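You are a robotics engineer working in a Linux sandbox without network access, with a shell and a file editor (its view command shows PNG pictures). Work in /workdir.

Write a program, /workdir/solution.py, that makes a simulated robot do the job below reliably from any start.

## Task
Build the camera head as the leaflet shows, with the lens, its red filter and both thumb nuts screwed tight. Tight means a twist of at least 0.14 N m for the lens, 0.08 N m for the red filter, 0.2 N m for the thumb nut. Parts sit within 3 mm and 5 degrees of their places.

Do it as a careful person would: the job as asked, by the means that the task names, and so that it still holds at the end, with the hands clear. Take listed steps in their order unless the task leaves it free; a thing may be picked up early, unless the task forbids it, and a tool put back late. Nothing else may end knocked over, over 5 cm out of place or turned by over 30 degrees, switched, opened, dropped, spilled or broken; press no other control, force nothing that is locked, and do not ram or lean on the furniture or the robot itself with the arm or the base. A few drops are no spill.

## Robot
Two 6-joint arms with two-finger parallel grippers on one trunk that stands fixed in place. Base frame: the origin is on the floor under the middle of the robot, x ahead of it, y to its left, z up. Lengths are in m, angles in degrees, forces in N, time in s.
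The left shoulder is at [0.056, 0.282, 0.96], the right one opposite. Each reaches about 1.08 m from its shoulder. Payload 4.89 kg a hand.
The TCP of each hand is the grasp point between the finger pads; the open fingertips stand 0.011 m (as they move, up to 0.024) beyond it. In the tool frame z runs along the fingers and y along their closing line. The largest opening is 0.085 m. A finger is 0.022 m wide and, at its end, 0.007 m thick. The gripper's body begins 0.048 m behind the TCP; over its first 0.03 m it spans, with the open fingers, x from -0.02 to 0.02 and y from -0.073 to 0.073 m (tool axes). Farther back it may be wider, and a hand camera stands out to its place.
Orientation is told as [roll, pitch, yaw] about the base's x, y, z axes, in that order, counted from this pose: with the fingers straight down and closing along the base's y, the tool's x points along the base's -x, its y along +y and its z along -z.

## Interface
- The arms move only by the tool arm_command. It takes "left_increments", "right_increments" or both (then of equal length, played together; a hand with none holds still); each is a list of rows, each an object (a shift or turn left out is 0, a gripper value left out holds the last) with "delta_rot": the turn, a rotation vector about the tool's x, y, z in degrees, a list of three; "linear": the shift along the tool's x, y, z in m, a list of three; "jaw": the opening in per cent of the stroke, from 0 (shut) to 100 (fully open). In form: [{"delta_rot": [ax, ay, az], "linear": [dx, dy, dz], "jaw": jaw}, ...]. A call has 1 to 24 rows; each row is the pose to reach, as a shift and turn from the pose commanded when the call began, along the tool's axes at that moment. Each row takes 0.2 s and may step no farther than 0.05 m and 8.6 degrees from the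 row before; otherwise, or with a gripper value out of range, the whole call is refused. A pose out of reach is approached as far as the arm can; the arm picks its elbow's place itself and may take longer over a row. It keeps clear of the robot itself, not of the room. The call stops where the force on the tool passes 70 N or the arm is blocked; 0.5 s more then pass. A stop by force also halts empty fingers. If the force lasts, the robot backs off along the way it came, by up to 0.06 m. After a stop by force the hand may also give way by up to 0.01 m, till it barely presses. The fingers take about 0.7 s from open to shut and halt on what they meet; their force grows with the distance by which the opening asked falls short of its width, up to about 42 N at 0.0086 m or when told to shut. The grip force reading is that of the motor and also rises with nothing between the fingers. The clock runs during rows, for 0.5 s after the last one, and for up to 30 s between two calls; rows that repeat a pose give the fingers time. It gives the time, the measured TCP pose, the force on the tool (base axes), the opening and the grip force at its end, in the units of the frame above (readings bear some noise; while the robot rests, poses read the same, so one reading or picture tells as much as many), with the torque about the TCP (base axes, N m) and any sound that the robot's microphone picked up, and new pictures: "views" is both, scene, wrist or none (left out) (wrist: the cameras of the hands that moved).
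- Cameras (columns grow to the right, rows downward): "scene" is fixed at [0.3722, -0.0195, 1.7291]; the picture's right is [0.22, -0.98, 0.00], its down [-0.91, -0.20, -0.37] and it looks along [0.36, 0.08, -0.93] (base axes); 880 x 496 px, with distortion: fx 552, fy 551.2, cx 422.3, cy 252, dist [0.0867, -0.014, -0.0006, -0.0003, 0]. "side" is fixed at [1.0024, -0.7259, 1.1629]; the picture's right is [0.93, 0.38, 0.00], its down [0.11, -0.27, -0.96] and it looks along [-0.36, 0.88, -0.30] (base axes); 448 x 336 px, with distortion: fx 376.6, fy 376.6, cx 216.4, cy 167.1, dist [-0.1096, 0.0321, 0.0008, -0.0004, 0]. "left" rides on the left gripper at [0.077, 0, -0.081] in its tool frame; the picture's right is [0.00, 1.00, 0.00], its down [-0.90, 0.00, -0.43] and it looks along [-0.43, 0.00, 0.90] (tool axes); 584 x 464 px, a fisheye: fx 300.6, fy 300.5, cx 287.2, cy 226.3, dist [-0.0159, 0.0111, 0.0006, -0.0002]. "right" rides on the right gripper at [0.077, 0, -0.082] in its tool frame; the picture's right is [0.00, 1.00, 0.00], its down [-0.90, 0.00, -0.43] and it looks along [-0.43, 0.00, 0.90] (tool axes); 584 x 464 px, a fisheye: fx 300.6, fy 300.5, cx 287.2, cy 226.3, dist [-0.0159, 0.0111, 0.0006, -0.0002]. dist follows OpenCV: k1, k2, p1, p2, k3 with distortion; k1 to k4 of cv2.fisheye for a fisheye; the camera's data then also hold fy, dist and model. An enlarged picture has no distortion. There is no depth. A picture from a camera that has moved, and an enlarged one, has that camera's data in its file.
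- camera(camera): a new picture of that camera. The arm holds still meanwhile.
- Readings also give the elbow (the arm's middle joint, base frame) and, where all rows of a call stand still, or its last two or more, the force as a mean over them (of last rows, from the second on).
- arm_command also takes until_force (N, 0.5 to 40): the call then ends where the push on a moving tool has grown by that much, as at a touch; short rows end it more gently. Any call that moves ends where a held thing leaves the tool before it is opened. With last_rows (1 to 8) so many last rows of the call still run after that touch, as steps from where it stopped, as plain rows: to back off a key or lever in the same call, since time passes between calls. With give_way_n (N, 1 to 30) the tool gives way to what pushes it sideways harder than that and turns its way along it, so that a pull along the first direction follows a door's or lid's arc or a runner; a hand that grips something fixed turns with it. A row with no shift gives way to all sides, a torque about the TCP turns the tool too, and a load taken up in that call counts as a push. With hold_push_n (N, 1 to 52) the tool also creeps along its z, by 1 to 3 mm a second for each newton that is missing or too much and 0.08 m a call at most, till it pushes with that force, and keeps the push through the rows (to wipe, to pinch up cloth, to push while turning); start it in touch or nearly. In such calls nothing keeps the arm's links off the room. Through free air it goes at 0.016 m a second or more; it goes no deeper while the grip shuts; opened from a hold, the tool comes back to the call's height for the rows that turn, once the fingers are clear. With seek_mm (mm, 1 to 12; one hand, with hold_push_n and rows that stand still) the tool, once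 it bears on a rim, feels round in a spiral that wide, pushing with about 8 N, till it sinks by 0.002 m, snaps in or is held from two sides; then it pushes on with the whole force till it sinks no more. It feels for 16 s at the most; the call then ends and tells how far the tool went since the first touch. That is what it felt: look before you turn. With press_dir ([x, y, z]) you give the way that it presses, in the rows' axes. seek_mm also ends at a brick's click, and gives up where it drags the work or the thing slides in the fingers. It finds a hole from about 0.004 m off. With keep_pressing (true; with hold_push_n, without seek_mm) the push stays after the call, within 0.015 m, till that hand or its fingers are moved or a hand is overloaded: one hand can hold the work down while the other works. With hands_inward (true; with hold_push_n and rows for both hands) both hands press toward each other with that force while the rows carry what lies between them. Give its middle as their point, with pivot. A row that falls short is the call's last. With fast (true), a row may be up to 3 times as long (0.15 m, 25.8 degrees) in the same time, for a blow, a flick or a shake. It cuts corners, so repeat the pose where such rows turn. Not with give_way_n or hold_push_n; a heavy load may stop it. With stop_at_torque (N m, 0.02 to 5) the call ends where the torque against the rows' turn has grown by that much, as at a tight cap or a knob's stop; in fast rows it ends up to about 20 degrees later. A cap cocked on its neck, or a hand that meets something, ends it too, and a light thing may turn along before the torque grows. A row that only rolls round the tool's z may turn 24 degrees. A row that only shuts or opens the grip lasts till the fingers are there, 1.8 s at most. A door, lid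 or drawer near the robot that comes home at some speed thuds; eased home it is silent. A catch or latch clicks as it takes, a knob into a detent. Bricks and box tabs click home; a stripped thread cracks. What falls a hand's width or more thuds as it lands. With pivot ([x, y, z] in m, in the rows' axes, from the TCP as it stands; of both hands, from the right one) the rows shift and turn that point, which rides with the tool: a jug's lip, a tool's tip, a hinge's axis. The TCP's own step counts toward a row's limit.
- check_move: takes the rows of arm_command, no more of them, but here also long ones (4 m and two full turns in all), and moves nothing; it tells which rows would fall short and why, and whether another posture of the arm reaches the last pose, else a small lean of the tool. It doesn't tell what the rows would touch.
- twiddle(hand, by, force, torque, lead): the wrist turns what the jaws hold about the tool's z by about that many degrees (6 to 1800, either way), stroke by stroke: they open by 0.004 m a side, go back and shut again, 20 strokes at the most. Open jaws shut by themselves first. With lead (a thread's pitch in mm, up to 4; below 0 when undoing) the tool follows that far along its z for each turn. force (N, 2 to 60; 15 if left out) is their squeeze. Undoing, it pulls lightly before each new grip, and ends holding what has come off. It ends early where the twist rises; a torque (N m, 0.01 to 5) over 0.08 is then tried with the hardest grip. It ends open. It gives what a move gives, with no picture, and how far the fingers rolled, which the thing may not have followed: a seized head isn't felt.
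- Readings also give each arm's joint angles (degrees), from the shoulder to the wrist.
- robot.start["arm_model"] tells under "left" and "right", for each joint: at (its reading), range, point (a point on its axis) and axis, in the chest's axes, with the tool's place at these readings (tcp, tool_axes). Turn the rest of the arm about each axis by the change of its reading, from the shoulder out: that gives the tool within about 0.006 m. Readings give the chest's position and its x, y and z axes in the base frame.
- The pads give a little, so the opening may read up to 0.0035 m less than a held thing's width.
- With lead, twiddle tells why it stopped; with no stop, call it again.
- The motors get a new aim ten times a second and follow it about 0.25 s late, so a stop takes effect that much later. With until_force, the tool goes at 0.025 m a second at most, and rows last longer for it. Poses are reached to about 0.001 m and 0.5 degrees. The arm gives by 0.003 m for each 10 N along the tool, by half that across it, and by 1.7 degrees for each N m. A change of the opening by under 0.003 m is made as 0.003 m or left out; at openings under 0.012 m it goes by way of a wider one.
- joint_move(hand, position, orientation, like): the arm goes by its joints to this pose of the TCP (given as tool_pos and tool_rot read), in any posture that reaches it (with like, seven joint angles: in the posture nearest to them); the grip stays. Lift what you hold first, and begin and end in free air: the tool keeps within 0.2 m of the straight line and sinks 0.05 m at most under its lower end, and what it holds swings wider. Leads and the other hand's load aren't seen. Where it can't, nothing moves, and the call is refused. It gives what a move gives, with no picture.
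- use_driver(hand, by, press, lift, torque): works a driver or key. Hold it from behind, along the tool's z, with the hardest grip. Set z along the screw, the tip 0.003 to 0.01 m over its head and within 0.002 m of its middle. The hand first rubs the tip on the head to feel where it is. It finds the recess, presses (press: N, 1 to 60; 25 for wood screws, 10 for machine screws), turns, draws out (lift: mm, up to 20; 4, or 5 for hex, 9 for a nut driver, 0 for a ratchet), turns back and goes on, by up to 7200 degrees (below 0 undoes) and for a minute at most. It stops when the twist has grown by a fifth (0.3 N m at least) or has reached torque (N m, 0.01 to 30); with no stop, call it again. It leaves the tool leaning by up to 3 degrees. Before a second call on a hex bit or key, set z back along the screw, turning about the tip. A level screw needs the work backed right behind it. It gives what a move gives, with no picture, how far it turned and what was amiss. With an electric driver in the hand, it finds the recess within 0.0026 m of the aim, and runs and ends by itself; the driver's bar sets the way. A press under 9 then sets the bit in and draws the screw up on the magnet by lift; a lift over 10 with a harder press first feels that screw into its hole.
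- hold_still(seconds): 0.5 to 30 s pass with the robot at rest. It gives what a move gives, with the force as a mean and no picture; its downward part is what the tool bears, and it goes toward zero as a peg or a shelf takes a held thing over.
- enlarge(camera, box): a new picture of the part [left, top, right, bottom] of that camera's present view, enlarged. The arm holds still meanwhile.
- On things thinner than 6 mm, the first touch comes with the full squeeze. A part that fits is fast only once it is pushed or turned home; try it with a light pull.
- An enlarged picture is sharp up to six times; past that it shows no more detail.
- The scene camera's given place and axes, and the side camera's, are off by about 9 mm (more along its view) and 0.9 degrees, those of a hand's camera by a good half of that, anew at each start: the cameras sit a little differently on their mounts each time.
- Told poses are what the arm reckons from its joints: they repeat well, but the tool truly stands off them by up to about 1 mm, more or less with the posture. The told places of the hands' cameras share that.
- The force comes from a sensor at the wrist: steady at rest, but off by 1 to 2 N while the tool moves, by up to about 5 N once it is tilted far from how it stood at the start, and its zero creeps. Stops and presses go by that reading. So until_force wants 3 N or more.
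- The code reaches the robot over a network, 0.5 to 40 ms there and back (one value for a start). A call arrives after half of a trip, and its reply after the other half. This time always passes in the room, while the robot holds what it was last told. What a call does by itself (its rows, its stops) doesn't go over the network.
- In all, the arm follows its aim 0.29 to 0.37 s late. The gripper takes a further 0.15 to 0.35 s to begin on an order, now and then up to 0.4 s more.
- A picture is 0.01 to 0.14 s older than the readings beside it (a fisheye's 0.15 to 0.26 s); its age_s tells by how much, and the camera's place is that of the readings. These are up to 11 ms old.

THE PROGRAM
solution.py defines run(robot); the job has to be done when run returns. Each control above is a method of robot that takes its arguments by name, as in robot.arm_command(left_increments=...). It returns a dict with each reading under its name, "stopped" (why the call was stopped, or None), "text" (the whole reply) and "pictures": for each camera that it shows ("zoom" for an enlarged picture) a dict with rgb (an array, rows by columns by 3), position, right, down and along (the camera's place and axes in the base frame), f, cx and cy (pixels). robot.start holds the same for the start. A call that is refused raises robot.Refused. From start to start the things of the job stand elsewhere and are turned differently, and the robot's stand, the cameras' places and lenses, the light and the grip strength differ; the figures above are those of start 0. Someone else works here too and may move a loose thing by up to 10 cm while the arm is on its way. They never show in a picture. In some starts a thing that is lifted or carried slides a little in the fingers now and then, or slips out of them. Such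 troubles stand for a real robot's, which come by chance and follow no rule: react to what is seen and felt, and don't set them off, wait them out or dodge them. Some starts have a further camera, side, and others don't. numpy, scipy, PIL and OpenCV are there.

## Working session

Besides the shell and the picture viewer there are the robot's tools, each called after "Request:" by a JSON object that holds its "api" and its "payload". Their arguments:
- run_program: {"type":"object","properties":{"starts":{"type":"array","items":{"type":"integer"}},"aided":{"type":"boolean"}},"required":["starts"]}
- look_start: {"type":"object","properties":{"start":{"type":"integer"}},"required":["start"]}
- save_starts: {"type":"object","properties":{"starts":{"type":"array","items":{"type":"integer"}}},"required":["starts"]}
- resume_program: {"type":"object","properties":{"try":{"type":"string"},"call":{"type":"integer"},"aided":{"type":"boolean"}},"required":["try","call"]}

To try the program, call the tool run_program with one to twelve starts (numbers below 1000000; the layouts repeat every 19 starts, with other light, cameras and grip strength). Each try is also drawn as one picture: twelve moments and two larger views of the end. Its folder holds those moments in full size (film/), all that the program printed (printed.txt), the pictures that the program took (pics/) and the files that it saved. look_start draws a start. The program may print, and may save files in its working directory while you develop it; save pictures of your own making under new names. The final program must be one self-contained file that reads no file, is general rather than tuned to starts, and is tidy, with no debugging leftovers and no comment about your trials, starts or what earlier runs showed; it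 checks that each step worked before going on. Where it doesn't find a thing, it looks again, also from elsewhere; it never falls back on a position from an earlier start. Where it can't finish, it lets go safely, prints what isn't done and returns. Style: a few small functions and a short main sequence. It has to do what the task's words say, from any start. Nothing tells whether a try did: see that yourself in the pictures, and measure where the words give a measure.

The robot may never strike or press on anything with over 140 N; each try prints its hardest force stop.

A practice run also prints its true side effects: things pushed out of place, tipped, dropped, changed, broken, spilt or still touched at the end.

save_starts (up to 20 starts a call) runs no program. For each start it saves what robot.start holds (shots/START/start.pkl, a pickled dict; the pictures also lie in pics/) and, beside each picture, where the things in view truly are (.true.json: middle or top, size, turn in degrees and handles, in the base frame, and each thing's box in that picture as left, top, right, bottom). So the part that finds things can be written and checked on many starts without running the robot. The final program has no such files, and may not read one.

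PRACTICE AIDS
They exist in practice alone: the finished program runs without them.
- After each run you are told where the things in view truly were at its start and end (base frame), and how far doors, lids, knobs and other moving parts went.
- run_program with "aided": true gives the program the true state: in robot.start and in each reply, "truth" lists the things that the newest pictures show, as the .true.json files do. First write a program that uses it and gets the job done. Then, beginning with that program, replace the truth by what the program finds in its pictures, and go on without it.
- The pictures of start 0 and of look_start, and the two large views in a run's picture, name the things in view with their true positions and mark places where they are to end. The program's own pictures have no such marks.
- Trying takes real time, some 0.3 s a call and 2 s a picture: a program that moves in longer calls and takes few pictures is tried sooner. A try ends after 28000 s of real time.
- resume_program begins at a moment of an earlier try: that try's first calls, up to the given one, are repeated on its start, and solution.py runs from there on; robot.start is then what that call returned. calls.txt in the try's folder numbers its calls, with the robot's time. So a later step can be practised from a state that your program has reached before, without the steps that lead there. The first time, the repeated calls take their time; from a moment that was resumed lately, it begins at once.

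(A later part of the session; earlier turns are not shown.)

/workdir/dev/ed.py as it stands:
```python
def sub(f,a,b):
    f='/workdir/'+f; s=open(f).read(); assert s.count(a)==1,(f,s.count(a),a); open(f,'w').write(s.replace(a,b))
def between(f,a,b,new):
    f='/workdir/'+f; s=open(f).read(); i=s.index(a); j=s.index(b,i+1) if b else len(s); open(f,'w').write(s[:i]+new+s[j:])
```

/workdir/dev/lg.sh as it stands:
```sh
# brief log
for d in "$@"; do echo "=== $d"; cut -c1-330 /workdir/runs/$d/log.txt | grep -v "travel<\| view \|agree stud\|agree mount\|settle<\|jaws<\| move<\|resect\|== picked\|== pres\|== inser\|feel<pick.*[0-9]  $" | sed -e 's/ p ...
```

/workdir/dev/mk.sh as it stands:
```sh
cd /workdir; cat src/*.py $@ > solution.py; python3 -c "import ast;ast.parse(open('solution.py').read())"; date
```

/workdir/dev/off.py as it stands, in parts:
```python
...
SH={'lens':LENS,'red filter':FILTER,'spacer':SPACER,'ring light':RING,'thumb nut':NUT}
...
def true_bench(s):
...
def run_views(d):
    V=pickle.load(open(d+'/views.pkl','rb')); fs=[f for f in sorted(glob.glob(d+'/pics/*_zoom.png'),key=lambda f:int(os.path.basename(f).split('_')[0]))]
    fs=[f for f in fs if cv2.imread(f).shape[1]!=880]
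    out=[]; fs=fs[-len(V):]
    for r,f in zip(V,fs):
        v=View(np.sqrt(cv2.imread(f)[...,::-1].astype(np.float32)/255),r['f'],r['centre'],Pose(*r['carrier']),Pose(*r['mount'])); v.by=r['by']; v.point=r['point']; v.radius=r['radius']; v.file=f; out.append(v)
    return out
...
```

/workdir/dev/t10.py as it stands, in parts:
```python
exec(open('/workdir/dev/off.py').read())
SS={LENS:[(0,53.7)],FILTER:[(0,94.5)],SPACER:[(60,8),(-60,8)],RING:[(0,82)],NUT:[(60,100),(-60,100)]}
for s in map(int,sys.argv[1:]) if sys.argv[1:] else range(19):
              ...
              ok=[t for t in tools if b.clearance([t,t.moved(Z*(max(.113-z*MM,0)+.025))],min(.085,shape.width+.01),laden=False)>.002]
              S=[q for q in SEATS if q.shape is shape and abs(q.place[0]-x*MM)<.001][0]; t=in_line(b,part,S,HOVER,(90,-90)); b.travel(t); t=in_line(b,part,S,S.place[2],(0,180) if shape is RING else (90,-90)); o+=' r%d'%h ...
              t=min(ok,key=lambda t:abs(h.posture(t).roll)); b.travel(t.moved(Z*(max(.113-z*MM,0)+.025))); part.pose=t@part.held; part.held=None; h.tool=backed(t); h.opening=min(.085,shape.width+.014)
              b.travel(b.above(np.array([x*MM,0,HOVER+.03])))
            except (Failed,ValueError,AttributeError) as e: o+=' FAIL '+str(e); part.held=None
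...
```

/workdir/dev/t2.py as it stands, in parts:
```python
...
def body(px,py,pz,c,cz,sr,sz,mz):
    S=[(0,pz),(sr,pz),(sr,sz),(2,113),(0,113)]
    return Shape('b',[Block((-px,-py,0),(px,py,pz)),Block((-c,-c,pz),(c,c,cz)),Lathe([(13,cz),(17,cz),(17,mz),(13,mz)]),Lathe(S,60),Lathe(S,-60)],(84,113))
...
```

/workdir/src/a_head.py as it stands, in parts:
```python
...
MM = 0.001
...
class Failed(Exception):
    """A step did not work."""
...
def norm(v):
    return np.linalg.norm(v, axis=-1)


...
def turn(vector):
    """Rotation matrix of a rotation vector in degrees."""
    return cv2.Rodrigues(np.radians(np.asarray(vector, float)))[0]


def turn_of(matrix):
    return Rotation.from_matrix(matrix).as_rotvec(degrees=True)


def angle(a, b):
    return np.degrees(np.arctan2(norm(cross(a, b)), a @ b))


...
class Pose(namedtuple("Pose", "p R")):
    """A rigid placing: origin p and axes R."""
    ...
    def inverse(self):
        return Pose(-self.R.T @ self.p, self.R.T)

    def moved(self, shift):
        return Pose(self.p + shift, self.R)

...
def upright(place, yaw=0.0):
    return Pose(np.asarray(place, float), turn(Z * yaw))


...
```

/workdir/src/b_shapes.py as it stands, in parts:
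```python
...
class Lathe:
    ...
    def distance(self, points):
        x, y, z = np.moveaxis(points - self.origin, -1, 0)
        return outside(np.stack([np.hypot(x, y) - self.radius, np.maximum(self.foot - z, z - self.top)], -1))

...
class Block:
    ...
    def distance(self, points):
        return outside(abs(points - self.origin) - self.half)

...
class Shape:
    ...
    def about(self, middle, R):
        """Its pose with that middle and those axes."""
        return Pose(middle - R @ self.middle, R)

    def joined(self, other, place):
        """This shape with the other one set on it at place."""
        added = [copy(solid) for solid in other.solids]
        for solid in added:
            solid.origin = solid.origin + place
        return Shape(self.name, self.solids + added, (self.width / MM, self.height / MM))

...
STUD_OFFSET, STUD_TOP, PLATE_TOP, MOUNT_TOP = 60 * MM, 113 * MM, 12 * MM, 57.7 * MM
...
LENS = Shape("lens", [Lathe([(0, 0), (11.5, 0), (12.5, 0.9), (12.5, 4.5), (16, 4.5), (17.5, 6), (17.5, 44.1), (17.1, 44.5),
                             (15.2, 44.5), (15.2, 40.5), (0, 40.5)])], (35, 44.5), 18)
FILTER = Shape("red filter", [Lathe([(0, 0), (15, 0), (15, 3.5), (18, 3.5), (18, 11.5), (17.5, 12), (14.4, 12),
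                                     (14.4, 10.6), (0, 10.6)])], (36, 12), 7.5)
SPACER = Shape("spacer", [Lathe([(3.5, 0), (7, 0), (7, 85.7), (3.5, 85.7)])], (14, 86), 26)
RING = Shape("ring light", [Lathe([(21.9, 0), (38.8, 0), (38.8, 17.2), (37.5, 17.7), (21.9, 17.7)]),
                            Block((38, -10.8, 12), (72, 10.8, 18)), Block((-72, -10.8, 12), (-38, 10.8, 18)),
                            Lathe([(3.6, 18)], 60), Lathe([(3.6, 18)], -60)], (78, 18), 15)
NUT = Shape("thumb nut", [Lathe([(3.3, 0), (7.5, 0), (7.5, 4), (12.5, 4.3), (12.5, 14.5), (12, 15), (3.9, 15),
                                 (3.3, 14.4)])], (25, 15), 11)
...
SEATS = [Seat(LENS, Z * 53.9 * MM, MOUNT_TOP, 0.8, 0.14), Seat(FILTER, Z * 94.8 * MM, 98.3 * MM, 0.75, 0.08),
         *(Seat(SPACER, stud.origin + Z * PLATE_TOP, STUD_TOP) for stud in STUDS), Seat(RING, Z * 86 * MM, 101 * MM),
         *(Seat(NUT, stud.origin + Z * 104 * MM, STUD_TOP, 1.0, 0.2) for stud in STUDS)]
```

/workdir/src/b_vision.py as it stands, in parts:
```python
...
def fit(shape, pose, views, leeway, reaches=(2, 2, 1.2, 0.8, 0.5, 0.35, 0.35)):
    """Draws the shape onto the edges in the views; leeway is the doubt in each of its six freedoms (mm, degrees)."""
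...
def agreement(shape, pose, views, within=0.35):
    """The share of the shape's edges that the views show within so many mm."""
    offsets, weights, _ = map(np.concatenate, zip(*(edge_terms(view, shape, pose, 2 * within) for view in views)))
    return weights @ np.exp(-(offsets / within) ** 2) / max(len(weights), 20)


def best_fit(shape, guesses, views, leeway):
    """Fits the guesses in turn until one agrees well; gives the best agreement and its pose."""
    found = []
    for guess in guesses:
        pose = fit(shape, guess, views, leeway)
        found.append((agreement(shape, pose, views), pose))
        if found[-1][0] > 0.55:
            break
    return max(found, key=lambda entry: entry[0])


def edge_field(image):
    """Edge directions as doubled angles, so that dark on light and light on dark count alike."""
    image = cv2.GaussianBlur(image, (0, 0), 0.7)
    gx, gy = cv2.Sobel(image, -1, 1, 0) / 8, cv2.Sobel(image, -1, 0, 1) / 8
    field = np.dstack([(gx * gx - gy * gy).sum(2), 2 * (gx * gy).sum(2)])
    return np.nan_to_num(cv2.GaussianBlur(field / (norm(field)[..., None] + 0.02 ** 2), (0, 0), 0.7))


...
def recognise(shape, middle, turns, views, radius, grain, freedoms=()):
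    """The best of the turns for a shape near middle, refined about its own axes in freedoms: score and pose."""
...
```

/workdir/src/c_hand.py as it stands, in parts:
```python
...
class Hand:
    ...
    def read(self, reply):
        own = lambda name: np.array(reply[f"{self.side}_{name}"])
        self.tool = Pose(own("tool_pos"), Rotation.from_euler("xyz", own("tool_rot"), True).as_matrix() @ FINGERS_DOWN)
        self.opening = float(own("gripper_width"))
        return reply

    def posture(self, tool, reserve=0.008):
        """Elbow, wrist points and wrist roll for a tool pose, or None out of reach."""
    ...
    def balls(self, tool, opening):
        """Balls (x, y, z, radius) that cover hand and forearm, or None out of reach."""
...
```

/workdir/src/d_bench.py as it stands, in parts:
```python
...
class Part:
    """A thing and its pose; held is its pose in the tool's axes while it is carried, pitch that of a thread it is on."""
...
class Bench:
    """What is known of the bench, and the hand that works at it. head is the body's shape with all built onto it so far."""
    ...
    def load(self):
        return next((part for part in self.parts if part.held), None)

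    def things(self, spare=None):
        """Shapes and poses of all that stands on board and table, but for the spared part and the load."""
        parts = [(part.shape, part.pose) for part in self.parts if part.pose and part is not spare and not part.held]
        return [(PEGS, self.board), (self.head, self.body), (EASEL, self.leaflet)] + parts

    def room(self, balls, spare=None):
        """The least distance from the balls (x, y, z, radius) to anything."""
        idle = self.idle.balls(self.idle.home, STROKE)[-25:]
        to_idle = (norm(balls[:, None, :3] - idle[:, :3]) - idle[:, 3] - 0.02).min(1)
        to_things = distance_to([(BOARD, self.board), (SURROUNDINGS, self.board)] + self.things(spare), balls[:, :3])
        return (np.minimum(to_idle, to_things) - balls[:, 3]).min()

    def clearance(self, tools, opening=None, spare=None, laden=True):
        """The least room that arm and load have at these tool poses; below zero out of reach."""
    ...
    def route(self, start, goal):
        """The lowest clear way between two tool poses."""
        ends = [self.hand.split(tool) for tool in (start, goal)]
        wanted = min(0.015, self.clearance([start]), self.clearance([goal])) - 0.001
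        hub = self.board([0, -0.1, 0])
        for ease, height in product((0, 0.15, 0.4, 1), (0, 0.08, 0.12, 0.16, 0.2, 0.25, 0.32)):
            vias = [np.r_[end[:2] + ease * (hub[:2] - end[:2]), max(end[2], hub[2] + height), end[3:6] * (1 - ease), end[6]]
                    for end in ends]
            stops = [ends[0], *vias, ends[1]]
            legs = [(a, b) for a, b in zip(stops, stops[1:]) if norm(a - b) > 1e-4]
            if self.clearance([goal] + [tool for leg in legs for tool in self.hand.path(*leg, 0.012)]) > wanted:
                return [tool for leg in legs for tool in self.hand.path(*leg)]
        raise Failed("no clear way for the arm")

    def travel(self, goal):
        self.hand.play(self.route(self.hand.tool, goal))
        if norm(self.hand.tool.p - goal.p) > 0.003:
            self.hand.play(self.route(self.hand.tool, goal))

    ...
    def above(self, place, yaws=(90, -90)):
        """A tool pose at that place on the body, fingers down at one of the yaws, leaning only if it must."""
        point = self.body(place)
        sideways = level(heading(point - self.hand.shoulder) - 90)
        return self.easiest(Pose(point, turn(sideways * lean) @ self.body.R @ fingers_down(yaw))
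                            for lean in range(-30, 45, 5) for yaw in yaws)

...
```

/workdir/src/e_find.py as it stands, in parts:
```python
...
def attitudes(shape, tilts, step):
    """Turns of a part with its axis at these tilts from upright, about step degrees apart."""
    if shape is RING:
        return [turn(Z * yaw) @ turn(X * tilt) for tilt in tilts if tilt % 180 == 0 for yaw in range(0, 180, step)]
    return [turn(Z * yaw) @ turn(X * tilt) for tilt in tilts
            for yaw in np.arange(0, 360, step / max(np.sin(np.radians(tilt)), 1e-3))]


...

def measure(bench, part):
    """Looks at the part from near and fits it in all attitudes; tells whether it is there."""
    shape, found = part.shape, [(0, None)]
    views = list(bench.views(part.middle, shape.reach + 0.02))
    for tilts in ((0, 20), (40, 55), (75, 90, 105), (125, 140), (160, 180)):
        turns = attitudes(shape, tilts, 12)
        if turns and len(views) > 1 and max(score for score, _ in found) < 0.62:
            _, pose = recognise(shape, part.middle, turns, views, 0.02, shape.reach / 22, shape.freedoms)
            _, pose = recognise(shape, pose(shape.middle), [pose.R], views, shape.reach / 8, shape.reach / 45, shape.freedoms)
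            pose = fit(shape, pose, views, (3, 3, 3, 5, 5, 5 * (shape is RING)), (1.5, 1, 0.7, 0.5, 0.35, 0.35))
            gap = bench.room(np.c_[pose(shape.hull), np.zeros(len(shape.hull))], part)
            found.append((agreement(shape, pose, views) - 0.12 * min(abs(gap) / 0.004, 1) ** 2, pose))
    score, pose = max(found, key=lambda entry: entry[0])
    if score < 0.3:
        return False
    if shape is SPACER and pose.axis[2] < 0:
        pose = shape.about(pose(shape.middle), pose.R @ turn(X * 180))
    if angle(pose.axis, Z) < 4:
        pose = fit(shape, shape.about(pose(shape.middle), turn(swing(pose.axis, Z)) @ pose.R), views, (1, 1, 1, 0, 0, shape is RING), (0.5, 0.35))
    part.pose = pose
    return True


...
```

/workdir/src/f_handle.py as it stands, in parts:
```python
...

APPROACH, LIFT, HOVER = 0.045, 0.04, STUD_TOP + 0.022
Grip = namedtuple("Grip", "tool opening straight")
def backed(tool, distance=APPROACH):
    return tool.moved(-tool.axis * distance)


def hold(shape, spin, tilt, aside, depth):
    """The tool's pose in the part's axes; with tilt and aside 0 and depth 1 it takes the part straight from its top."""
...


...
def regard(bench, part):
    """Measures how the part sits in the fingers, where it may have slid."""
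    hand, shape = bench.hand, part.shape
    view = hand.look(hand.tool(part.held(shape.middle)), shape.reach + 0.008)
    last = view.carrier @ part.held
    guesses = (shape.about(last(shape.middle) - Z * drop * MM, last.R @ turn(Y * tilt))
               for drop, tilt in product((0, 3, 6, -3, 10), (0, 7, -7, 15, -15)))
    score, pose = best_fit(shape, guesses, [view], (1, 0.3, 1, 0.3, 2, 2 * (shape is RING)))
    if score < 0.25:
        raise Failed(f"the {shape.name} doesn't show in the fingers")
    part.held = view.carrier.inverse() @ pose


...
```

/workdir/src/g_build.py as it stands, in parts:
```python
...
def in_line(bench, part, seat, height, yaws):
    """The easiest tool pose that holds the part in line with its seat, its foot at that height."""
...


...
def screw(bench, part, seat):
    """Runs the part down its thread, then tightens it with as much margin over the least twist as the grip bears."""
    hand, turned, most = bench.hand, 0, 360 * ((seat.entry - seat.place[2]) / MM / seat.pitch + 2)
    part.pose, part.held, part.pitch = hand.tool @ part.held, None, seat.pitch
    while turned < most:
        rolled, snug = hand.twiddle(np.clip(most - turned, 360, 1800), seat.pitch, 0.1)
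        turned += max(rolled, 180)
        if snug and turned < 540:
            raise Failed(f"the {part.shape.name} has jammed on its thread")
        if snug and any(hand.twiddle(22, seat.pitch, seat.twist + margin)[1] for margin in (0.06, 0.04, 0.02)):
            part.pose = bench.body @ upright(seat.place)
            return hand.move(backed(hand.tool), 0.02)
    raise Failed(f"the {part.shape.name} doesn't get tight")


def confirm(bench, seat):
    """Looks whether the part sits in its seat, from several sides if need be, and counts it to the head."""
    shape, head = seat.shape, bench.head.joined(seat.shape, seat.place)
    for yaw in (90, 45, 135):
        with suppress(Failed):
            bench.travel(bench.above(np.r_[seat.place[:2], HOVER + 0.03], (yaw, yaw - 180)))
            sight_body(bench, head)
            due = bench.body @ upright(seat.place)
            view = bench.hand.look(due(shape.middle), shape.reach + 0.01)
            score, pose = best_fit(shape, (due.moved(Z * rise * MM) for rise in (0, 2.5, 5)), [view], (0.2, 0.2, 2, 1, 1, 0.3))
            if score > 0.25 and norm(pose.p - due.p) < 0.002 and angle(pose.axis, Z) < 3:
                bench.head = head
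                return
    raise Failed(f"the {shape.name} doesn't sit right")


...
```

View /workdir/dev/v.png

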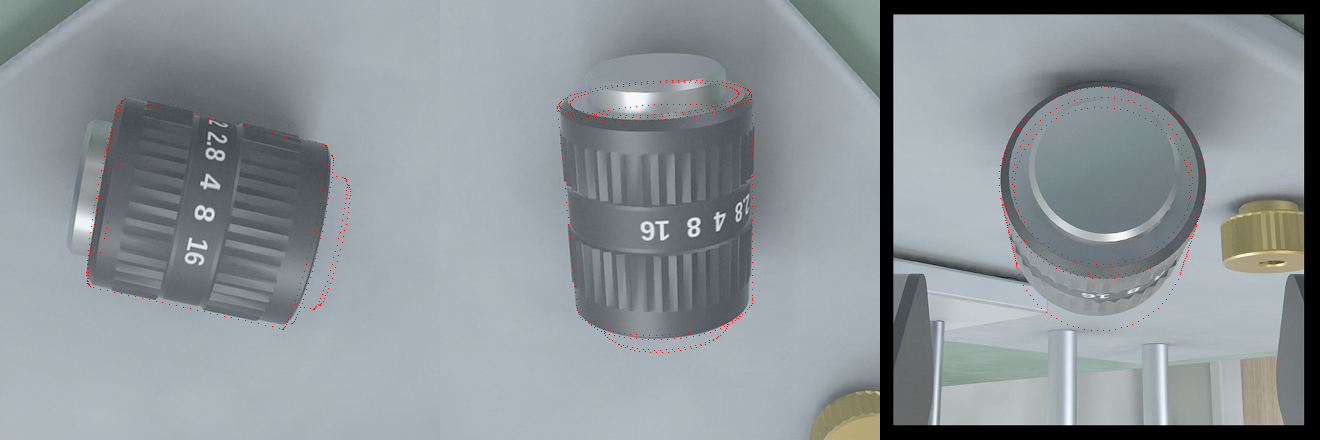

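```bash
cd /workdir; cat > /tmp/e1.py <<'EOF'
exec(open('/workdir/dev/ed.py').read())
between('src/b_vision.py','def best_fit(','def edge_field(','''def best_fit(shape, guesses, views, leeway):
    """Fits all guesses, then the best one turned about its axis too, where that shows; gives agreement and pose."""
    def best(starts):
        return max((fit(shape, start, views, leeway) for start in starts), key=lambda pose: agreement(shape, pose, views))

    pose = best(guesses)
    pose = best(pose @ upright((0, 0, 0), yaw) for yaw in (range(-24, 25, 4) if shape is RING else [0]))
    return agreement(shape, pose, views), pose


''')
sub('src/f_handle.py','for drop, tilt in product((0, 3, 6, -3, 10), (0, 7, -7, 15, -15)))','for drop, tilt in product(np.arange(-3, shape.grip / MM, 3), (0, 7, -7, 15, -15)))')
sub('src/f_handle.py','if score < 0.25:\n        raise Failed(f"the {shape.name} doesn\'t show','if score < 0.35:\n        raise Failed(f"the {shape.name} doesn\'t show')
between('src/e_find.py','def measure(','    if score < 0.3:','''def close_fit(bench, part, middle, R, views):
    """Fits the part from a rough pose; gives its pose and a score, lower if it floats or sinks into things."""
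    shape = part.shape
    _, pose = recognise(shape, middle, [R], views, shape.reach / 4, shape.reach / 45, shape.freedoms)
    pose = fit(shape, pose, views, (3, 3, 3, 5, 5, 5 * (shape is RING)), (1.5, 1, 0.7, 0.5, 0.35, 0.35))
    gap = bench.room(np.c_[pose(shape.hull), np.zeros(len(shape.hull))], part)
    return agreement(shape, pose, views) - 0.12 * min(abs(gap) / 0.004, 1) ** 2, pose


def measure(bench, part):
    """Looks at the part from near and fits it in all attitudes, either end up; tells whether it is there."""
    shape, found = part.shape, [(0, None)]
    views = list(bench.views(part.middle, shape.reach + 0.02))
    for tilts in ((0, 20), (75, 90, 105), (40, 55), (160, 180), (125, 140)):
        turns = attitudes(shape, tilts, 12)
        if turns and len(views) > 1 and max(score for score, _ in found) < 0.62:
            _, rough = recognise(shape, part.middle, turns, views, 0.02, shape.reach / 22, shape.freedoms)
            found += [close_fit(bench, part, rough(shape.middle), rough.R @ turn(X * flip), views) for flip in (0, 180)]
    score, pose = max(found, key=lambda entry: entry[0])
''')
sub('src/g_build.py','if score > 0.25 and norm(pose.p - due.p) < 0.002 and angle(pose.axis, Z) < 3:','if score > 0.45 and norm(pose.p - due.p) < 0.002 and norm(turn_of(due.R.T @ pose.R)) < 3:')
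sub('src/g_build.py','(0.06, 0.04, 0.02)','(0.06, 0.04, 0.02, 0)')
EOF
python3 /tmp/e1.py
cat > dev/t13.py <<'EOF'
exec(open('/workdir/dev/off.py').read())
def bench_of(d,st):
    b=Bench(type('R',(),dict(start=pickle.load(open(d+'/start.pkl','rb')))))
    b.board,b.body,b.leaflet,b.hand.mount=(Pose(*st[k]) for k in ('board','body','leaflet','mount'))
    for name,pose,held in st['parts']:
        b.parts.append(Part(SH[name],pose and Pose(*pose))); b.parts[-1].held=held and Pose(*held)
    for s in SEATS[:st['done']]: b.head=b.head.joined(s.shape,s.place)
    return b
if __name__=='__main__':
  for d in sys.argv[2:]:
    V=run_views(d); R=pickle.load(open(d+'/views.pkl','rb')); S=pickle.load(open(d+'/states.pkl','rb'))
    for i,v in enumerate(V):
        if not [c for c in S if c<R[i]['call']]: continue
        st=S[max(c for c in S if c<R[i]['call'])]; b=bench_of(d,st); t0=time.time()
        if v.by[0]=='regard' and 'r' in sys.argv[1]:
            part=b.load; last=part.held; b.hand.look=lambda *a:v
            bf=best_fit; res=[]
            def best_fit(*a): res.append(bf(*a)); return res[-1]
            with suppress(Failed): regard(b,part)
            best_fit=bf; r=last.inverse()@part.held; sh=part.shape
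            print(d,i,'regard',sh.name,'%.2f'%res[0][0],np.r_[(r(sh.middle)-sh.middle)*1000,turn_of(r.R)],'foot',r.p*1000,'%.1fs'%(time.time()-t0))
        if v.by[0]=='confirm' and 'c' in sys.argv[1]:
            st=S[min(c for c in S if c>=R[i]['call'])]; body=Pose(*st['body']); seat=min(SEATS,key=lambda s:norm(body(s.place+s.shape.middle)-v.point)); sh=seat.shape
            due=body@upright(seat.place); s,p=best_fit(sh,(due.moved(Z*k*MM) for k in (0,2.5,5)),[v],(0.2,0.2,2,1,1,0.3)); r=due.inverse()@p
            print(d,i,'confirm',sh.name,'%.2f'%s,np.r_[r.p*1000,turn_of(r.R)],'%.1fs'%(time.time()-t0))
        if v.by[:2]==['views','measure'] and 'm' in sys.argv[1] and i+1<len(V) and V[i+1].by[:2]==v.by[:2] and norm(V[i+1].point-v.point)<1e-6:
            sh=min(SH.values(),key=lambda s:abs(s.reach+0.02-v.radius)); part=min((p for p in b.parts if p.shape is sh and p.pose),key=lambda p:norm(p.middle-v.point))
            part.held=None; part.pose=sh.about(v.point,part.pose.R); b.views=lambda *a,**k:V[i:i+2]
            cf=close_fit; res=[]
            def close_fit(*a): res.append(cf(*a)); return res[-1]
            ok=measure(b,part); close_fit=cf
            print(d,i,'measure',sh.name,ok,part.middle*1000,'tilt %.1f'%angle(part.pose.axis,Z),' '.join('%.2f@%d'%(s,angle(p.axis,Z)) for s,p in res),'%.1fs'%(time.time()-t0))
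EOF
(python3 dev/t13.py rcm runs/020_start12 > /tmp/a.txt 2>&1 &) ; python3 dev/t13.py rcm runs/020_start0 | cut -c10-; sleep 5; cut -c10- /tmp/a.txt
```

```text
start0 26 measure lens True [650.46 -47.82 768.58] tilt 90.9 0.13@22 0.16@158 0.38@94 0.64@90 2.6s
start0 29 regard lens 0.44 [-1.7   0.07 -4.25  0.22  4.09 -0.  ] foot [-3.29  0.16 -4.2 ] 1.8s
start0 30 measure lens True [694.25 -72.46 771.88] tilt 179.9 0.35@2 0.83@179 0.7s
start0 33 regard lens 0.82 [-0.35  0.05 -0.01  0.08  0.12  0.  ] foot [-0.4   0.08 -0.01] 1.7s
start0 34 measure lens True [694.47 -73.96 767.44] tilt 90.1 0.22@33 0.18@142 0.74@90 0.33@86 2.7s
start0 37 regard lens 0.86 [-1.12  0.06 -0.69  0.05  2.8   0.  ] foot [-2.21  0.08 -0.67] 1.8s
start0 38 measure lens True [695.99 -73.88 772.05] tilt 0.0 0.81@0 0.31@177 0.8s
start0 44 regard lens 0.74 [-0.14  0.02 -0.27  0.08  0.03 -0.  ] foot [-0.15  0.05 -0.27] 2.0s
start0 48 confirm lens 0.87 [ 0.06 -0.05  0.06  0.08 -0.15  0.  ] 0.3s
start0 49 measure red filter True [494.51  82.36 756.05] tilt 0.0 0.75@2 0.50@175 0.6s
start0 55 regard red filter 0.83 [ 1.37 -0.01 -1.21  0.33  0.57 -0.  ] foot [ 1.31  0.03 -1.21] 0.9s
start0 59 confirm red filter 0.90 [-0.02  0.63 -0.64 -0.41 -0.08  0.  ] 0.2s
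start0 60 measure spacer True [647.97 242.63 791.7 ] tilt 0.0 0.71@0 0.71@179 0.7s
start0 66 regard spacer 0.79 [ 0.83 -0.02  0.41 -0.3  -0.4  -0.  ] foot [ 1.13 -0.25  0.41] 2.4s
start0 70 confirm spacer 0.87 [ 0.08 -0.06 -1.3   0.08 -0.07  0.  ] 0.2s
start0 71 measure spacer True [596.39 290.21 792.56] tilt 0.0 0.71@0 0.71@179 0.6s
start0 77 regard spacer 0.83 [ 0.54  0.04 -0.66  0.25  0.   -0.  ] foot [ 0.54  0.23 -0.66] 2.4s
start0 81 confirm spacer 0.85 [ 0.52  0.15 -1.26  0.03 -0.07  0.  ] 0.2s
start0 82 measure ring light True [946.34  47.12 758.25] tilt 0.0 0.66@0 0.33@179 1.8s
start0 85 regard ring light 0.61 [ 0.26 -0.31 -0.02  0.08 -0.07  0.19] foot [ 0.27 -0.29 -0.02] 2.9s
start0 86 measure ring light True [515.65 146.16 758.52] tilt 0.0 0.59@0 0.23@171 0.25@173 0.59@0 4.3s
start0 92 regard ring light 0.68 [ 0.26 -0.04 -0.78 -0.08 -0.24  0.02] foot [ 0.29 -0.05 -0.78] 2.6s
start0 96 confirm ring light 0.69 [-0.08  0.05 -0.25 -0.69 -0.18 -0.02] 1.1s
start0 97 measure thumb nut True [857.77 -59.04 756.83] tilt 0.0 0.83@0 0.48@179 0.9s
start0 103 regard thumb nut 0.86 [-0.32  0.04 -0.03 -0.32 -0.36 -0.  ] foot [-0.27 -0.   -0.03] 1.3s
start0 106 confirm thumb nut 0.94 [-0.27  0.13  0.07 -0.06 -0.11  0.  ] 0.2s
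start0 107 measure thumb nut True [601.92  15.77 757.81] tilt 0.0 0.90@0 0.43@179 0.8s
start0 112 regard thumb nut 0.87 [ 0.8   0.04 -0.76 -0.41 -0.35 -0.  ] foot [ 0.85 -0.01 -0.76] 1.2s
start0 114 confirm thumb nut 0.94 [-0.2   0.11 -0.06 -0.07  0.   -0.  ] 0.2s
start12 26 measure lens True [522.07  -4.87 767.23] tilt 90.0 0.16@13 0.15@173 0.74@89 0.43@91 2.0s
start12 29 regard lens 0.81 [-0.2  -0.11 -0.58 -0.01  0.51 -0.  ] foot [-0.4  -0.11 -0.58] 1.8s
start12 30 measure lens True [530.53 -60.68 771.89] tilt 0.0 0.78@0 0.30@178 0.9s
start12 36 regard lens 0.80 [ 0.29 -0.05 -0.08  0.07  0.48 -0.  ] foot [ 0.11 -0.02 -0.08] 1.7s
start12 40 confirm lens 0.85 [ 0.03 -0.1  -0.05 -0.   -0.06  0.  ] 0.3s
start12 41 measure red filter True [ 595.72 -154.71  755.2 ] tilt 0.0 0.80@1 0.53@179 0.9s
start12 47 regard red filter 0.78 [ 0.34 -0.12 -0.23  0.66 -0.11  0.  ] foot [ 0.35 -0.05 -0.23] 1.1s
start12 51 confirm red filter 0.90 [ 0.02  0.54 -0.37 -0.28  0.05  0.  ] 0.2s
start12 52 measure spacer True [620.08 131.29 792.18] tilt 0.0 0.72@0 0.72@179 0.7s
start12 58 regard spacer 0.73 [ 0.65 -0.18  0.24 -0.26 -0.34 -0.  ] foot [ 0.91 -0.37  0.24] 2.5s
start12 62 confirm spacer 0.87 [ 0.33  0.11 -1.17 -0.02  0.    0.  ] 0.2s
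start12 63 measure spacer True [570.09 180.34 794.82] tilt 0.0 0.68@0 0.68@179 0.6s
start12 69 regard spacer 0.81 [  0.94   0.44 -18.94   0.65   0.03   0.  ] foot [  0.91   0.93 -18.93] 2.4s
start12 73 confirm spacer 0.88 [ 0.57  0.16 -1.14 -0.06 -0.03  0.  ] 0.2s
start12 74 measure ring light True [ 816.34 -326.48  758.41] tilt 0.0 0.63@0 0.20@165 1.7s
start12 77 measure ring light True [ 815.97 -326.79  758.47] tilt 0.0 0.63@0 0.37@177 1.4s
start12 83 regard ring light 0.63 [ 0.06 -0.16 -4.41 -0.01 -0.19  4.5 ] foot [ 0.09 -0.16 -4.41] 2.8s
start12 87 confirm ring light 0.55 [-0.42 -0.06  0.63 -1.04  0.87 15.93] 1.0s
start12 88 measure thumb nut True [ 759.76 -168.78  757.72] tilt 0.0 0.83@0 0.40@179 0.6s
start12 94 regard thumb nut 0.88 [ 0.36 -0.09 -0.19  0.25 -0.31  0.  ] foot [ 0.4  -0.06 -0.19] 1.4s
start12 97 confirm thumb nut 0.93 [ 0.24 -0.18  0.34  0.12 -0.06  0.  ] 0.2s
start12 98 measure thumb nut True [ 723.19 -210.07  757.8 ] tilt 0.0 0.90@0 0.41@179 0.5s
start12 101 measure thumb nut True [ 723.32 -210.18  756.67] tilt 0.0 0.85@0 0.46@179 0.8s
start12 106 regard thumb nut 0.90 [-0.01 -0.03  0.38 -0.25 -0.3  -0.  ] foot [ 0.02 -0.06  0.38] 1.4s
start12 108 confirm thumb nut 0.95 [-0.22 -0.04  0.15 -0.09 -0.02 -0.  ] 0.2s
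```

```bash
cd /workdir; cat > /tmp/e1.py <<'EOF'
exec(open('/workdir/dev/ed.py').read())
sub('src/d_bench.py','''"""The lowest clear way between two tool poses."""''','''"""The lowest clear way between two tool poses, with room for a load to slide down in the fingers."""''')
sub('src/d_bench.py','wanted = min(0.015, self','wanted = min(0.026 if self.load else 0.015, self')
sub('src/f_handle.py','0.045, 0.04, STUD_TOP + 0.022','0.045, 0.045, STUD_TOP + 0.027')
sub('dev/t10.py','SS={LENS:[(0,53.7)],FILTER:[(0,94.5)],SPACER:[(60,8),(-60,8)],RING:[(0,82)],NUT:[(60,100),(-60,100)]}','SS={LENS:[(0,53.9)],FILTER:[(0,94.8)],SPACER:[(60,12),(-60,12)],RING:[(0,86)],NUT:[(60,104),(-60,104)]}')
sub('dev/t10.py',"b.travel(b.above(np.array([x*MM,0,HOVER+.03])))","b.travel(b.above(np.array([x*MM,0,HOVER+.03]))); b.head=b.head.joined(shape,S.place); b.parts.remove(part)")
sub('dev/t10.py',"b.travel(t.moved(Z*(max(.113-z*MM,0)+.025))); part.pose=t@part.held; part.held=None; h.tool=backed(t)","part.pose=t@part.held; part.held=None; h.tool=backed(t)")
EOF
python3 /tmp/e1.py; (python3 dev/t10.py 0 1 2 3 4 5 6 7 8 > /tmp/a.txt 2>&1 &); python3 dev/t10.py 9 10 11 12 13 14 15 16 17 18 > /tmp/b.txt 2>&1; sleep 3; cat /tmp/a.txt /tmp/b.txt | cut -c1-420
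```

```text
0 145s cpu 2 0/47 | 0/-85 | lens(89) [lean49 t40 r-45 g14 a0]>(5,-10)r4 r-19 | filt(0) FAIL the camera body is out of reach | spac(0) FAIL the camera body is out of reach | spac(0) FAIL the camera body is out of reach | ligh(0) [lean29 t29 r6 g7 a6]>(11,-10)r0 r70 | nut(0) r17 | nut(0) r-15
1 156s cpu 3 0/94 | 0/-35 | lens(89) [lean29 t59 r-115 g14 a0]>(11,-8)r12 r-10 | filt(0) FAIL the camera body is out of reach | spac(0) FAIL the camera body is out of reach | spac(0) FAIL the camera body is out of reach | ligh(11) [lean11 t0 r-66 g7 a0] r-60 | nut(0) r54 | nut(49) [lean40 t10 r37 g14 a0]>(5,-9)r1 r-75
2 181s cpu 9 0/36 | 0/-96 | lens(89) [lean0 t90 r51 g14 a0]>(-25,-4)r31 [lean40 t50 r20 g14 a0]>(-23,-3)r1 r-29 | filt(0) FAIL the camera body is out of reach | spac(0) FAIL the camera body is out of reach | spac(0) FAIL the camera body is out of reach | ligh(0) r60 | nut(0) [lean40 t40 r72 g14 a6]>(-4,-9)r0 r26 | nut(0) [lean29 t29 r1 g14 a6]>(-4,-9)r0 r63
3 174s cpu 4 0/34 | 0/-97 | lens(89) [lean29 t59 r-138 g14 a0]>(-16,-9)r-3 r-21 | filt(32) [lean13 t20 r-15 g14 a0]>(-14,-6)r5 FAIL the camera body is out of reach | spac(0) FAIL the camera body is out of reach | spac(0) FAIL the camera body is out of reach | ligh(0) r58 | nut(0) [lean10 t10 r-3 g14 a0]>(-2,-9)r-6 r14 | nut(0) r82
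4 151s cpu 3 0/45 | 0/-86 | lens(89) [lean39 t49 r-24 g14 a0]>(-2,-10)r5 r-30 | filt(0) FAIL the camera body is out of reach | spac(0) FAIL the camera body is out of reach | spac(0) FAIL the camera body is out of reach | ligh(10) [lean12 t20 r14 g7 a0]>(-18,-11)r5 r69 | nut(0) r65 | nut(0) r33
5 155s cpu 5 0/48 | 0/-83 | lens(89) [lean14 t80 r-8 g14 a0]>(-3,-12)r29 [lean50 t39 r16 g14 a0]>(-2,-10)r2 r-7 | filt(0) FAIL the camera body is out of reach | spac(0) FAIL the camera body is out of reach | spac(0) FAIL the camera body is out of reach | ligh(0) r72 | nut(0) r78 | nut(0) r-3
6 158s cpu 3 0/48 | 0/-75 | lens(89) [lean49 t40 r-61 g14 a0]>(13,-8)r92 r-73 | filt(25) [lean25 t0 r-52 g14 a0] FAIL the camera body is out of reach | spac(0) FAIL the camera body is out of reach | spac(0) FAIL the camera body is out of reach | ligh(0) r76 | nut(0) [lean10 t10 r2 g14 a0]>(-10,-8)r0 r58 | nut(0) r4
7 132s cpu 2 0/44 | 0/-86 | lens(89) [lean49 t40 r4 g14 a0]>(-6,-10)r6 r-30 | filt(0) FAIL the camera body is out of reach | spac(0) FAIL the camera body is out of reach | spac(0) FAIL the camera body is out of reach | ligh(0) r69 | nut(0) r24 | nut(0) r-26
9 165s cpu 6 0/48 | 0/-82 | lens(107) [lean2 t110 r88 g14 a0]>(0,-12)r37 [lean50 t40 r17 g14 a0]>(1,-11)r5 r-27 | filt(0) FAIL the camera body is out of reach | spac(0) FAIL the camera body is out of reach | spac(0) FAIL the camera body is out of reach | ligh(0) [lean10 t10 r7 g7 a0]>(15,-10)r-5 r72 | nut(0) r58 | nut(0) r27
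10 137s cpu 2 0/57 | 0/-73 | lens(89) [lean49 t40 r13 g14 a0]>(0,-10)r-2 r-7 | filt(0) FAIL the camera body is out of reach | spac(0) FAIL the camera body is out of reach | spac(0) FAIL the camera body is out of reach | ligh(0) r82 | nut(0) r-62 | nut(0) r-73
11 145s cpu 3 0/41 | 0/-89 | lens(89) [lean22 t70 r-25 g14 a0]>(-20,-11)r109 r35 | filt(0) FAIL the camera body is out of reach | spac(0) FAIL the camera body is out of reach | spac(0) FAIL the camera body is out of reach | ligh(0) r65 | nut(0) r1 | nut(0) r70
12 135s cpu 2 0/42 | 0/-89 | lens(89) [lean39 t50 r52 g14 a0]>(-10,-11)r4 r-33 | filt(0) FAIL the camera body is out of reach | spac(0) FAIL the camera body is out of reach | spac(0) FAIL the camera body is out of reach | ligh(0) r66 | nut(0) r52 | nut(0) r-39
13 153s cpu 2 0/51 | 0/-79 | lens(89) [lean49 t40 r-31 g14 a0]>(-14,-7)r-6 r-4 | filt(0) FAIL the camera body is out of reach | spac(0) FAIL the camera body is out of reach | spac(0) FAIL the camera body is out of reach | ligh(0) r75 | nut(0) [lean10 t10 r-52 g14 a0]>(11,-7)r0 r11 | nut(0) r70
14 163s cpu 3 0/50 | 0/-82 | lens(89) [lean39 t50 r41 g14 a0]>(-4,-8)r-4 r-15 | filt(0) FAIL the camera body is out of reach | spac(0) FAIL the camera body is out of reach | spac(0) [lean10 t10 r0 g14 a0]>(-20,-2)r-7 FAIL the camera body is out of reach | ligh(13) [lean36 t50 r166 g7 a-6]>(25,1)r83 r74 | nut(0) r-29 | nut(0) r-62
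15 139s cpu 2 0/41 | 0/-89 | lens(89) [lean49 t39 r43 g14 a0]>(3,-10)r0 r-23 | filt(0) FAIL the camera body is out of reach | spac(0) FAIL the camera body is out of reach | spac(0) FAIL the camera body is out of reach | ligh(0) r66 | nut(0) r31 | nut(0) r20
16 151s cpu 2 0/37 | 0/-94 | lens(89) [lean49 t40 r11 g14 a0]>(-4,-10)r0 r-28 | filt(0) FAIL the camera body is out of reach | spac(0) FAIL the camera body is out of reach | spac(0) FAIL the camera body is out of reach | ligh(0) [lean10 t10 r3 g7 a0]>(-18,-10)r-2 r61 | nut(0) r27 | nut(0) r55
17 143s cpu 2 0/48 | 0/-82 | lens(89) [lean22 t70 r-145 g14 a0]>(-2,-10)r78 r42 | filt(0) FAIL the camera body is out of reach | spac(0) FAIL the camera body is out of reach | spac(0) FAIL the camera body is out of reach | ligh(0) r72 | nut(0) r-31 | nut(0) r77
18 133s cpu 2 0/43 | 0/-88 | lens(89) [lean49 t39 r28 g14 a0]>(-16,-4)r32 r-72 | filt(0) FAIL the camera body is out of reach | spac(0) FAIL the camera body is out of reach | spac(0) FAIL the camera body is out of reach | ligh(0) r67 | nut(0) r-46 | nut(0) r-18
```

```bash
cd /workdir; cat > /tmp/e1.py <<'EOF'
exec(open('/workdir/dev/ed.py').read())
sub('dev/t10.py',"t=in_line(b,part,S,S.place[2],(0,180) if shape is RING else (90,-90)); o+=' r%d'%h.posture(t).roll; ok=[t]","t=in_line(b,part,S,S.entry+.004,(0,180) if shape is RING else (90,-90)); t=t.moved(Z*(S.place[2]-S.entry-.004)); o+=' r%d c%.1f'%(h.posture(t).roll,1000*b.clearance([t],min(.085,shape.width+.014),laden=False)); ok=[t]")
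EOF
python3 /tmp/e1.py; (python3 dev/t10.py 0 1 2 3 4 5 6 7 8 > /tmp/a.txt 2>&1 &); python3 dev/t10.py 9 10 11 12 13 14 15 16 17 18 > /tmp/b.txt 2>&1; sleep 10; cat /tmp/a.txt /tmp/b.txt | grep -c .;  cat /tmp/a.txt /tmp/b.txt | grep FAIL | cut -c1-420; grep "^8 \|^14 \|^0 " /tmp/a.txt /tmp/b.txt
```

```text
19
/tmp/a.txt:0 154s cpu 3 0/47 | 0/-85 | lens(89) [lean49 t40 r-45 g14 a0]>(5,-10)r4 r-19 c6.5 | filt(0) r30 c8.4 | spac(0) r77 c8.4 | spac(0) r74 c8.4 | ligh(0) [lean29 t29 r6 g7 a6]>(-19,-7)r-4 r70 c24.7 | nut(0) r17 c5.4 | nut(0) r-15 c5.4
/tmp/a.txt:8 164s cpu 6 0/40 | 0/-90 | lens(89) [lean14 t100 r24 g14 a0]>(-15,-10)r47 [lean50 t39 r22 g14 a0]>(-14,-8)r0 r-15 c7.7 | filt(0) r54 c8.4 | spac(0) r70 c8.4 | spac(0) r79 c8.4 | ligh(0) r64 c24.7 | nut(0) r80 c6.6 | nut(0) r-60 c5.4
/tmp/b.txt:14 174s cpu 4 0/50 | 0/-82 | lens(89) [lean39 t50 r41 g14 a0]>(-4,-8)r-4 r-15 c6.5 | filt(0) r44 c8.4 | spac(0) r70 c8.4 | spac(0) [lean10 t10 r0 g14 a0]>(-8,-10)r-2 r77 c8.4 | ligh(13) [lean36 t50 r166 g7 a-6]>(-18,-11)r29 r74 c24.7 | nut(0) r-29 c5.4 | nut(0) r-62 c5.4
```

```bash
cd /workdir; cat > /tmp/v.py <<'EOF'
exec(open('/workdir/dev/off.py').read())
b=true_bench(7); b.parts=[]
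for S in SEATS:
    t=b.body@upright(S.place,0 if S.shape is RING else 90)@hold(S.shape,0,0,0,1)
    for w in (S.shape.width,min(.085,S.shape.width+.014),min(.085,S.shape.width+.018)):
        B=b.hand.balls(t,w); d=b.head.distance(b.body.inverse()(B[:,:3]))-B[:,3]; i=d.argmin()
        print(S.shape.name,w,'%.1f'%(d[i]*1000),b.body.inverse()(B[i,:3])*1000,B[i,3])
    b.head=b.head.joined(S.shape,S.place)
EOF
python3 /tmp/v.py
```

```text
lens 0.035 11.4 [-31.5   0.  125.4] 0.017
lens 0.049 6.5 [-38.5    0.   127.45] 0.017
lens 0.053000000000000005 5.4 [-40.5    0.   128.22] 0.017
red filter 0.036000000000000004 1.3 [-18.    4.   99.3] 0.0
red filter 0.05 8.4 [ 25.    -4.   101.42] 0.0
red filter 0.054000000000000006 10.5 [ 27.    -4.   102.21] 0.0
spacer 0.014 1.4 [ 81.   0. 117.] 0.017
spacer 0.028 0.7 [ 32.     0.   117.68] 0.017
spacer 0.032 -0.6 [ 30.     0.   118.04] 0.017
spacer 0.014 1.4 [-39.   0. 117.] 0.017
spacer 0.028 0.7 [-32.     0.   117.68] 0.017
spacer 0.032 -0.6 [-30.     0.   118.04] 0.017
ring light 0.078 21.2 [ 4. 39. 99.] 0.0
ring light 0.085 24.7 [  4.   -42.5  101.82] 0.0
ring light 0.085 24.7 [  4.   -42.5  101.82] 0.0
thumb nut 0.025 4.0 [ 47.5   4.  108. ] 0.0
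thumb nut 0.039 5.4 [ 40.5    4.   109.38] 0.0
thumb nut 0.043 5.9 [ 38.5    4.   109.94] 0.0
thumb nut 0.025 4.0 [-47.5   4.  108. ] 0.0
thumb nut 0.039 5.4 [-40.5    4.   109.38] 0.0
thumb nut 0.043 5.9 [-38.5    4.   109.94] 0.0
```

```bash
cd /workdir; grep -h -A3 "inserted \[ *-\?\(59\|60\)[.0-9]* .* \(8\|10\|11\)\.[0-9]* *\]" runs/020_start*/log.txt | cut -c1-170; bash dev/mk.sh dev/hook.py
```

```text
   inserted [60.31  0.21 10.92] axis [-0.08  0.8  57.29] yaw 89.95
== inserted at call 225 cpu 67
#226 t607.1 jaws<let_go<install  p[786.5  53.2 844.8] r[0.1, 1.1, 46.1] F[0.0, 0.6, 1.2] M[-0.1, -0.01, -0.01] w27.6 g0  
#227 t609.1 move<let_go<install  p[786.5  53.2 889.4] r[0.1, 1.1, 46.1] F[-0.1, -0.2, -0.2] M[-0.01, -0.01, -0.03] w27.6 g0  
--
   inserted [-60.12   0.3   11.38] axis [ 0.24 -0.03 57.3 ] yaw 90.24
== inserted at call 260 cpu 72
#261 t659.1 jaws<let_go<install  p[699.4 135.5 846. ] r[0.1, 0.1, 46.3] F[0.3, -0.5, 1.2] M[0.05, 0.05, -0.03] w27.6 g0  
#262 t661.1 move<let_go<install  p[699.9 135.4 891.2] r[0.1, 0.1, 46.3] F[-0.2, -0.4, 0.4] M[0.03, -0.01, -0.04] w27.6 g0  
--
   inserted [60.15  0.24 11.55] axis [-0.05  0.26 57.3 ] yaw 89.93
== inserted at call 170 cpu 40
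#171 t496.1 jaws<let_go<install  p[751.5 -62.4 845.7] r[0.2, 0.5, 44.2] F[0.4, -0.5, 0.2] M[0.06, 0.05, 0.04] w28.1 g0  
#172 t498.2 move<let_go<install  p[751.9 -62.3 889.9] r[0.2, 0.5, 44.2] F[0.7, 0.1, -0.4] M[-0.01, 0.09, 0.01] w28.1 g0  
--
   inserted [-59.76   1.47   8.32] axis [-0.03  0.4  57.29] yaw 90.34
== inserted at call 208 cpu 43
#209 t561.4 jaws<let_go<install  p[666.3  22.9 855. ] r[-1.0, -2.3, 44.5] F[0.4, -0.4, 0.6] M[0.04, 0.03, 0.03] w28.1 g0  
#210 t563.5 move<let_go<install  p[666.5  23.2 899.8] r[-1.0, -2.3, 44.5] F[0.6, -0.1, 0.0] M[0.0, 0.09, 0.02] w28.1 g0  
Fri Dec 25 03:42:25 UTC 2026
```

Request:
{"api": "run_program", "payload": {"starts": [58,60]}}

```text
start 58: the program ran to its end; ended at 1140 s after 338 calls; force stops 0; side effects: none; picture: runs/021_start58/film.png
truly, at the start (base frame, m): camera body middle [0.481, -0.034, 0.806], turned -91.0 degrees; ring light middle [0.609, -0.024, 0.757], turned -91.0 degrees; spacer middle [0.529, 0.136, 0.793], turned -91.0 degrees; spacer middle [0.53, 0.206, 0.793], turned -91.0 degrees; lens middle [0.431, 0.153, 0.768], turned 147.0 degrees; red filter middle [0.363, 0.18, 0.756], turned -5.0 degrees; thumb nut middle [0.518, -0.151, 0.757], turned -143.0 degrees; thumb nut middle [0.363, -0.351, 0.752], turned 161.0 degrees; leaflet middle [0.793, -0.018, 0.873], turned -96.0 degrees; camera kit board middle [0.436, -0.033, 0.754], turned -91.0 degrees
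truly, at the end (base frame, m): camera body middle [0.482, -0.033, 0.806], turned -89.0 degrees; ring light middle [0.482, -0.033, 0.845], turned -89.0 degrees; spacer middle [0.483, -0.093, 0.805], turned -130.0 degrees; spacer middle [0.481, 0.027, 0.805], turned -130.0 degrees; lens middle [0.482, -0.033, 0.826], turned 126.0 degrees; red filter middle [0.482, -0.033, 0.851], turned -52.0 degrees; thumb nut middle [0.483, -0.093, 0.861], turned -162.0 degrees; thumb nut middle [0.48, 0.027, 0.861], turned -126.0 degrees
done lens 313.9
done red filter 471.7
done spacer 535.3
done spacer 589.3
done ring light 658.3
done thumb nut 887.6
done thumb nut 1126.9
The camera head is built.

start 60: the program ran to its end; ended at 1909 s after 862 calls; force stops 0; side effects: none; picture: runs/021_start60/film.png
truly, at the start (base frame, m): camera body middle [0.741, -0.115, 0.806], turned -45.0 degrees; ring light middle [0.629, -0.249, 0.759], turned 95.0 degrees; spacer middle [0.652, 0.036, 0.793], turned -45.0 degrees; spacer middle [0.602, 0.085, 0.793], turned -45.0 degrees; lens middle [0.834, -0.194, 0.768], turned 134.0 degrees; red filter middle [0.739, 0.058, 0.753], turned -147.0 degrees; thumb nut middle [0.968, -0.287, 0.757], turned -137.0 degrees; thumb nut middle [0.798, -0.31, 0.757], turned 105.0 degrees; camera kit board middle [0.71, -0.147, 0.754], turned -45.0 degrees
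truly, at the end (base frame, m): camera body middle [0.741, -0.115, 0.806], turned -45.0 degrees; ring light middle [0.622, -0.251, 0.759], turned 79.0 degrees; spacer middle [0.652, 0.036, 0.793], turned -45.0 degrees; spacer middle [0.602, 0.085, 0.793], turned -45.0 degrees; lens middle [0.577, -0.202, 0.768], turned -87.0 degrees; red filter middle [0.74, 0.059, 0.752], turned -148.0 degrees; thumb nut middle [0.967, -0.287, 0.757], turned -137.0 degrees; thumb nut middle [0.798, -0.31, 0.757], turned 105.0 degrees
install: the lens won't stand upright
install: the lens won't stand upright
install: the lens won't stand upright
install: the lens has been moved
install: the lens won't stand upright
install: the lens won't stand upright
Not fitted: lens, red filter, spacer, spacer, ring light, thumb nut, thumb nut
```

```bash
cd /workdir; bash dev/lg.sh 021_start60 | cut -c1-190 | head -70
```

```text
=== 021_start60
   bench right [ 715. -135.  750.] axis [ 0.   0.  57.3] yaw -44.82 [ 745. -100.  750.] axis [ 0.   0.  57.3] yaw -44.82 [951.12 -22.32 739.8 ] axis [17.3  22.83 49.62] yaw -37.15
      agree board 0.81
   survey [('spacer', [652.0, 35.0, 793.0]), ('spacer', [602.0, 85.0, 793.0]), ('ring light', None), ('thumb nut', [969.0, -288.0, 757.0]), ('thumb nut', [797.0, -310.0, 757.0]), ('red filte
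== surveyed at call 44 cpu 27
      agree lens 0.30
      agree lens 0.31
      agree lens 0.41
      agree lens 0.73
   measure lens True [ 833.78 -193.62  767.15] tilt 90.2 []
   grip False open 49 lean 30 [-30.74  -0.    31.76] axis [ 49.62  -0.   -28.65] yaw 90.00
      agree lens 0.78
   picked [-30.91   0.01  31.39] axis [ 49.67  -0.02 -28.57] yaw 180.00
      agree lens 0.86
      agree lens 0.67
      agree lens 0.49
      agree lens 0.50
      agree lens 0.36
      agree lens 0.86
      agree lens 0.58
      agree lens 0.64
      agree lens 0.49
      agree lens 0.34
      agree lens 0.57
      agree lens 0.54
      agree lens 0.62
      agree lens 0.43
      agree lens 0.48
      agree lens 0.60
      agree lens 0.51
      agree lens 0.38
      agree lens 0.45
      agree lens 0.50
      agree lens 0.45
      agree lens 0.45
      agree lens 0.48
      agree lens 0.46
      agree lens 0.38
      agree lens 0.40
      agree lens 0.43
      agree lens 0.42
      agree lens 0.46
      agree lens 0.34
      agree lens 0.43
      agree lens 0.47
      agree lens 0.39
      agree lens 0.42
      agree lens 0.36
      agree lens 0.86
      best lens 0.86 [ 605.71 -198.23  774.77] axis [-0.51  0.23 57.29] yaw -15.01
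   held [-30.91  -0.05  30.75] axis [ 49.67   0.09 -28.56] yaw 180.00
#75 t147.2 feel<lower<set_down {'until_force': 4} F[-5.1, 1.7, 3.0] M[-0.24, -0.57, 0.11] w35.3 g26 row 2: TOUCH
      agree lens 0.23
      agree lens 0.23
      agree lens 0.24
      agree lens 0.27
      agree lens 0.20
      agree lens 0.24
      agree lens 0.21
      agree lens 0.22
      agree lens 0.41
      agree lens 0.31
   measure lens False [ 604.19 -198.06  782.65] tilt 0.4 []
      agree lens 0.29
      agree lens 0.26
      agree lens 0.26
      agree lens 0.26
      agree lens 0.31
      agree lens 0.26
      agree lens 0.24
```

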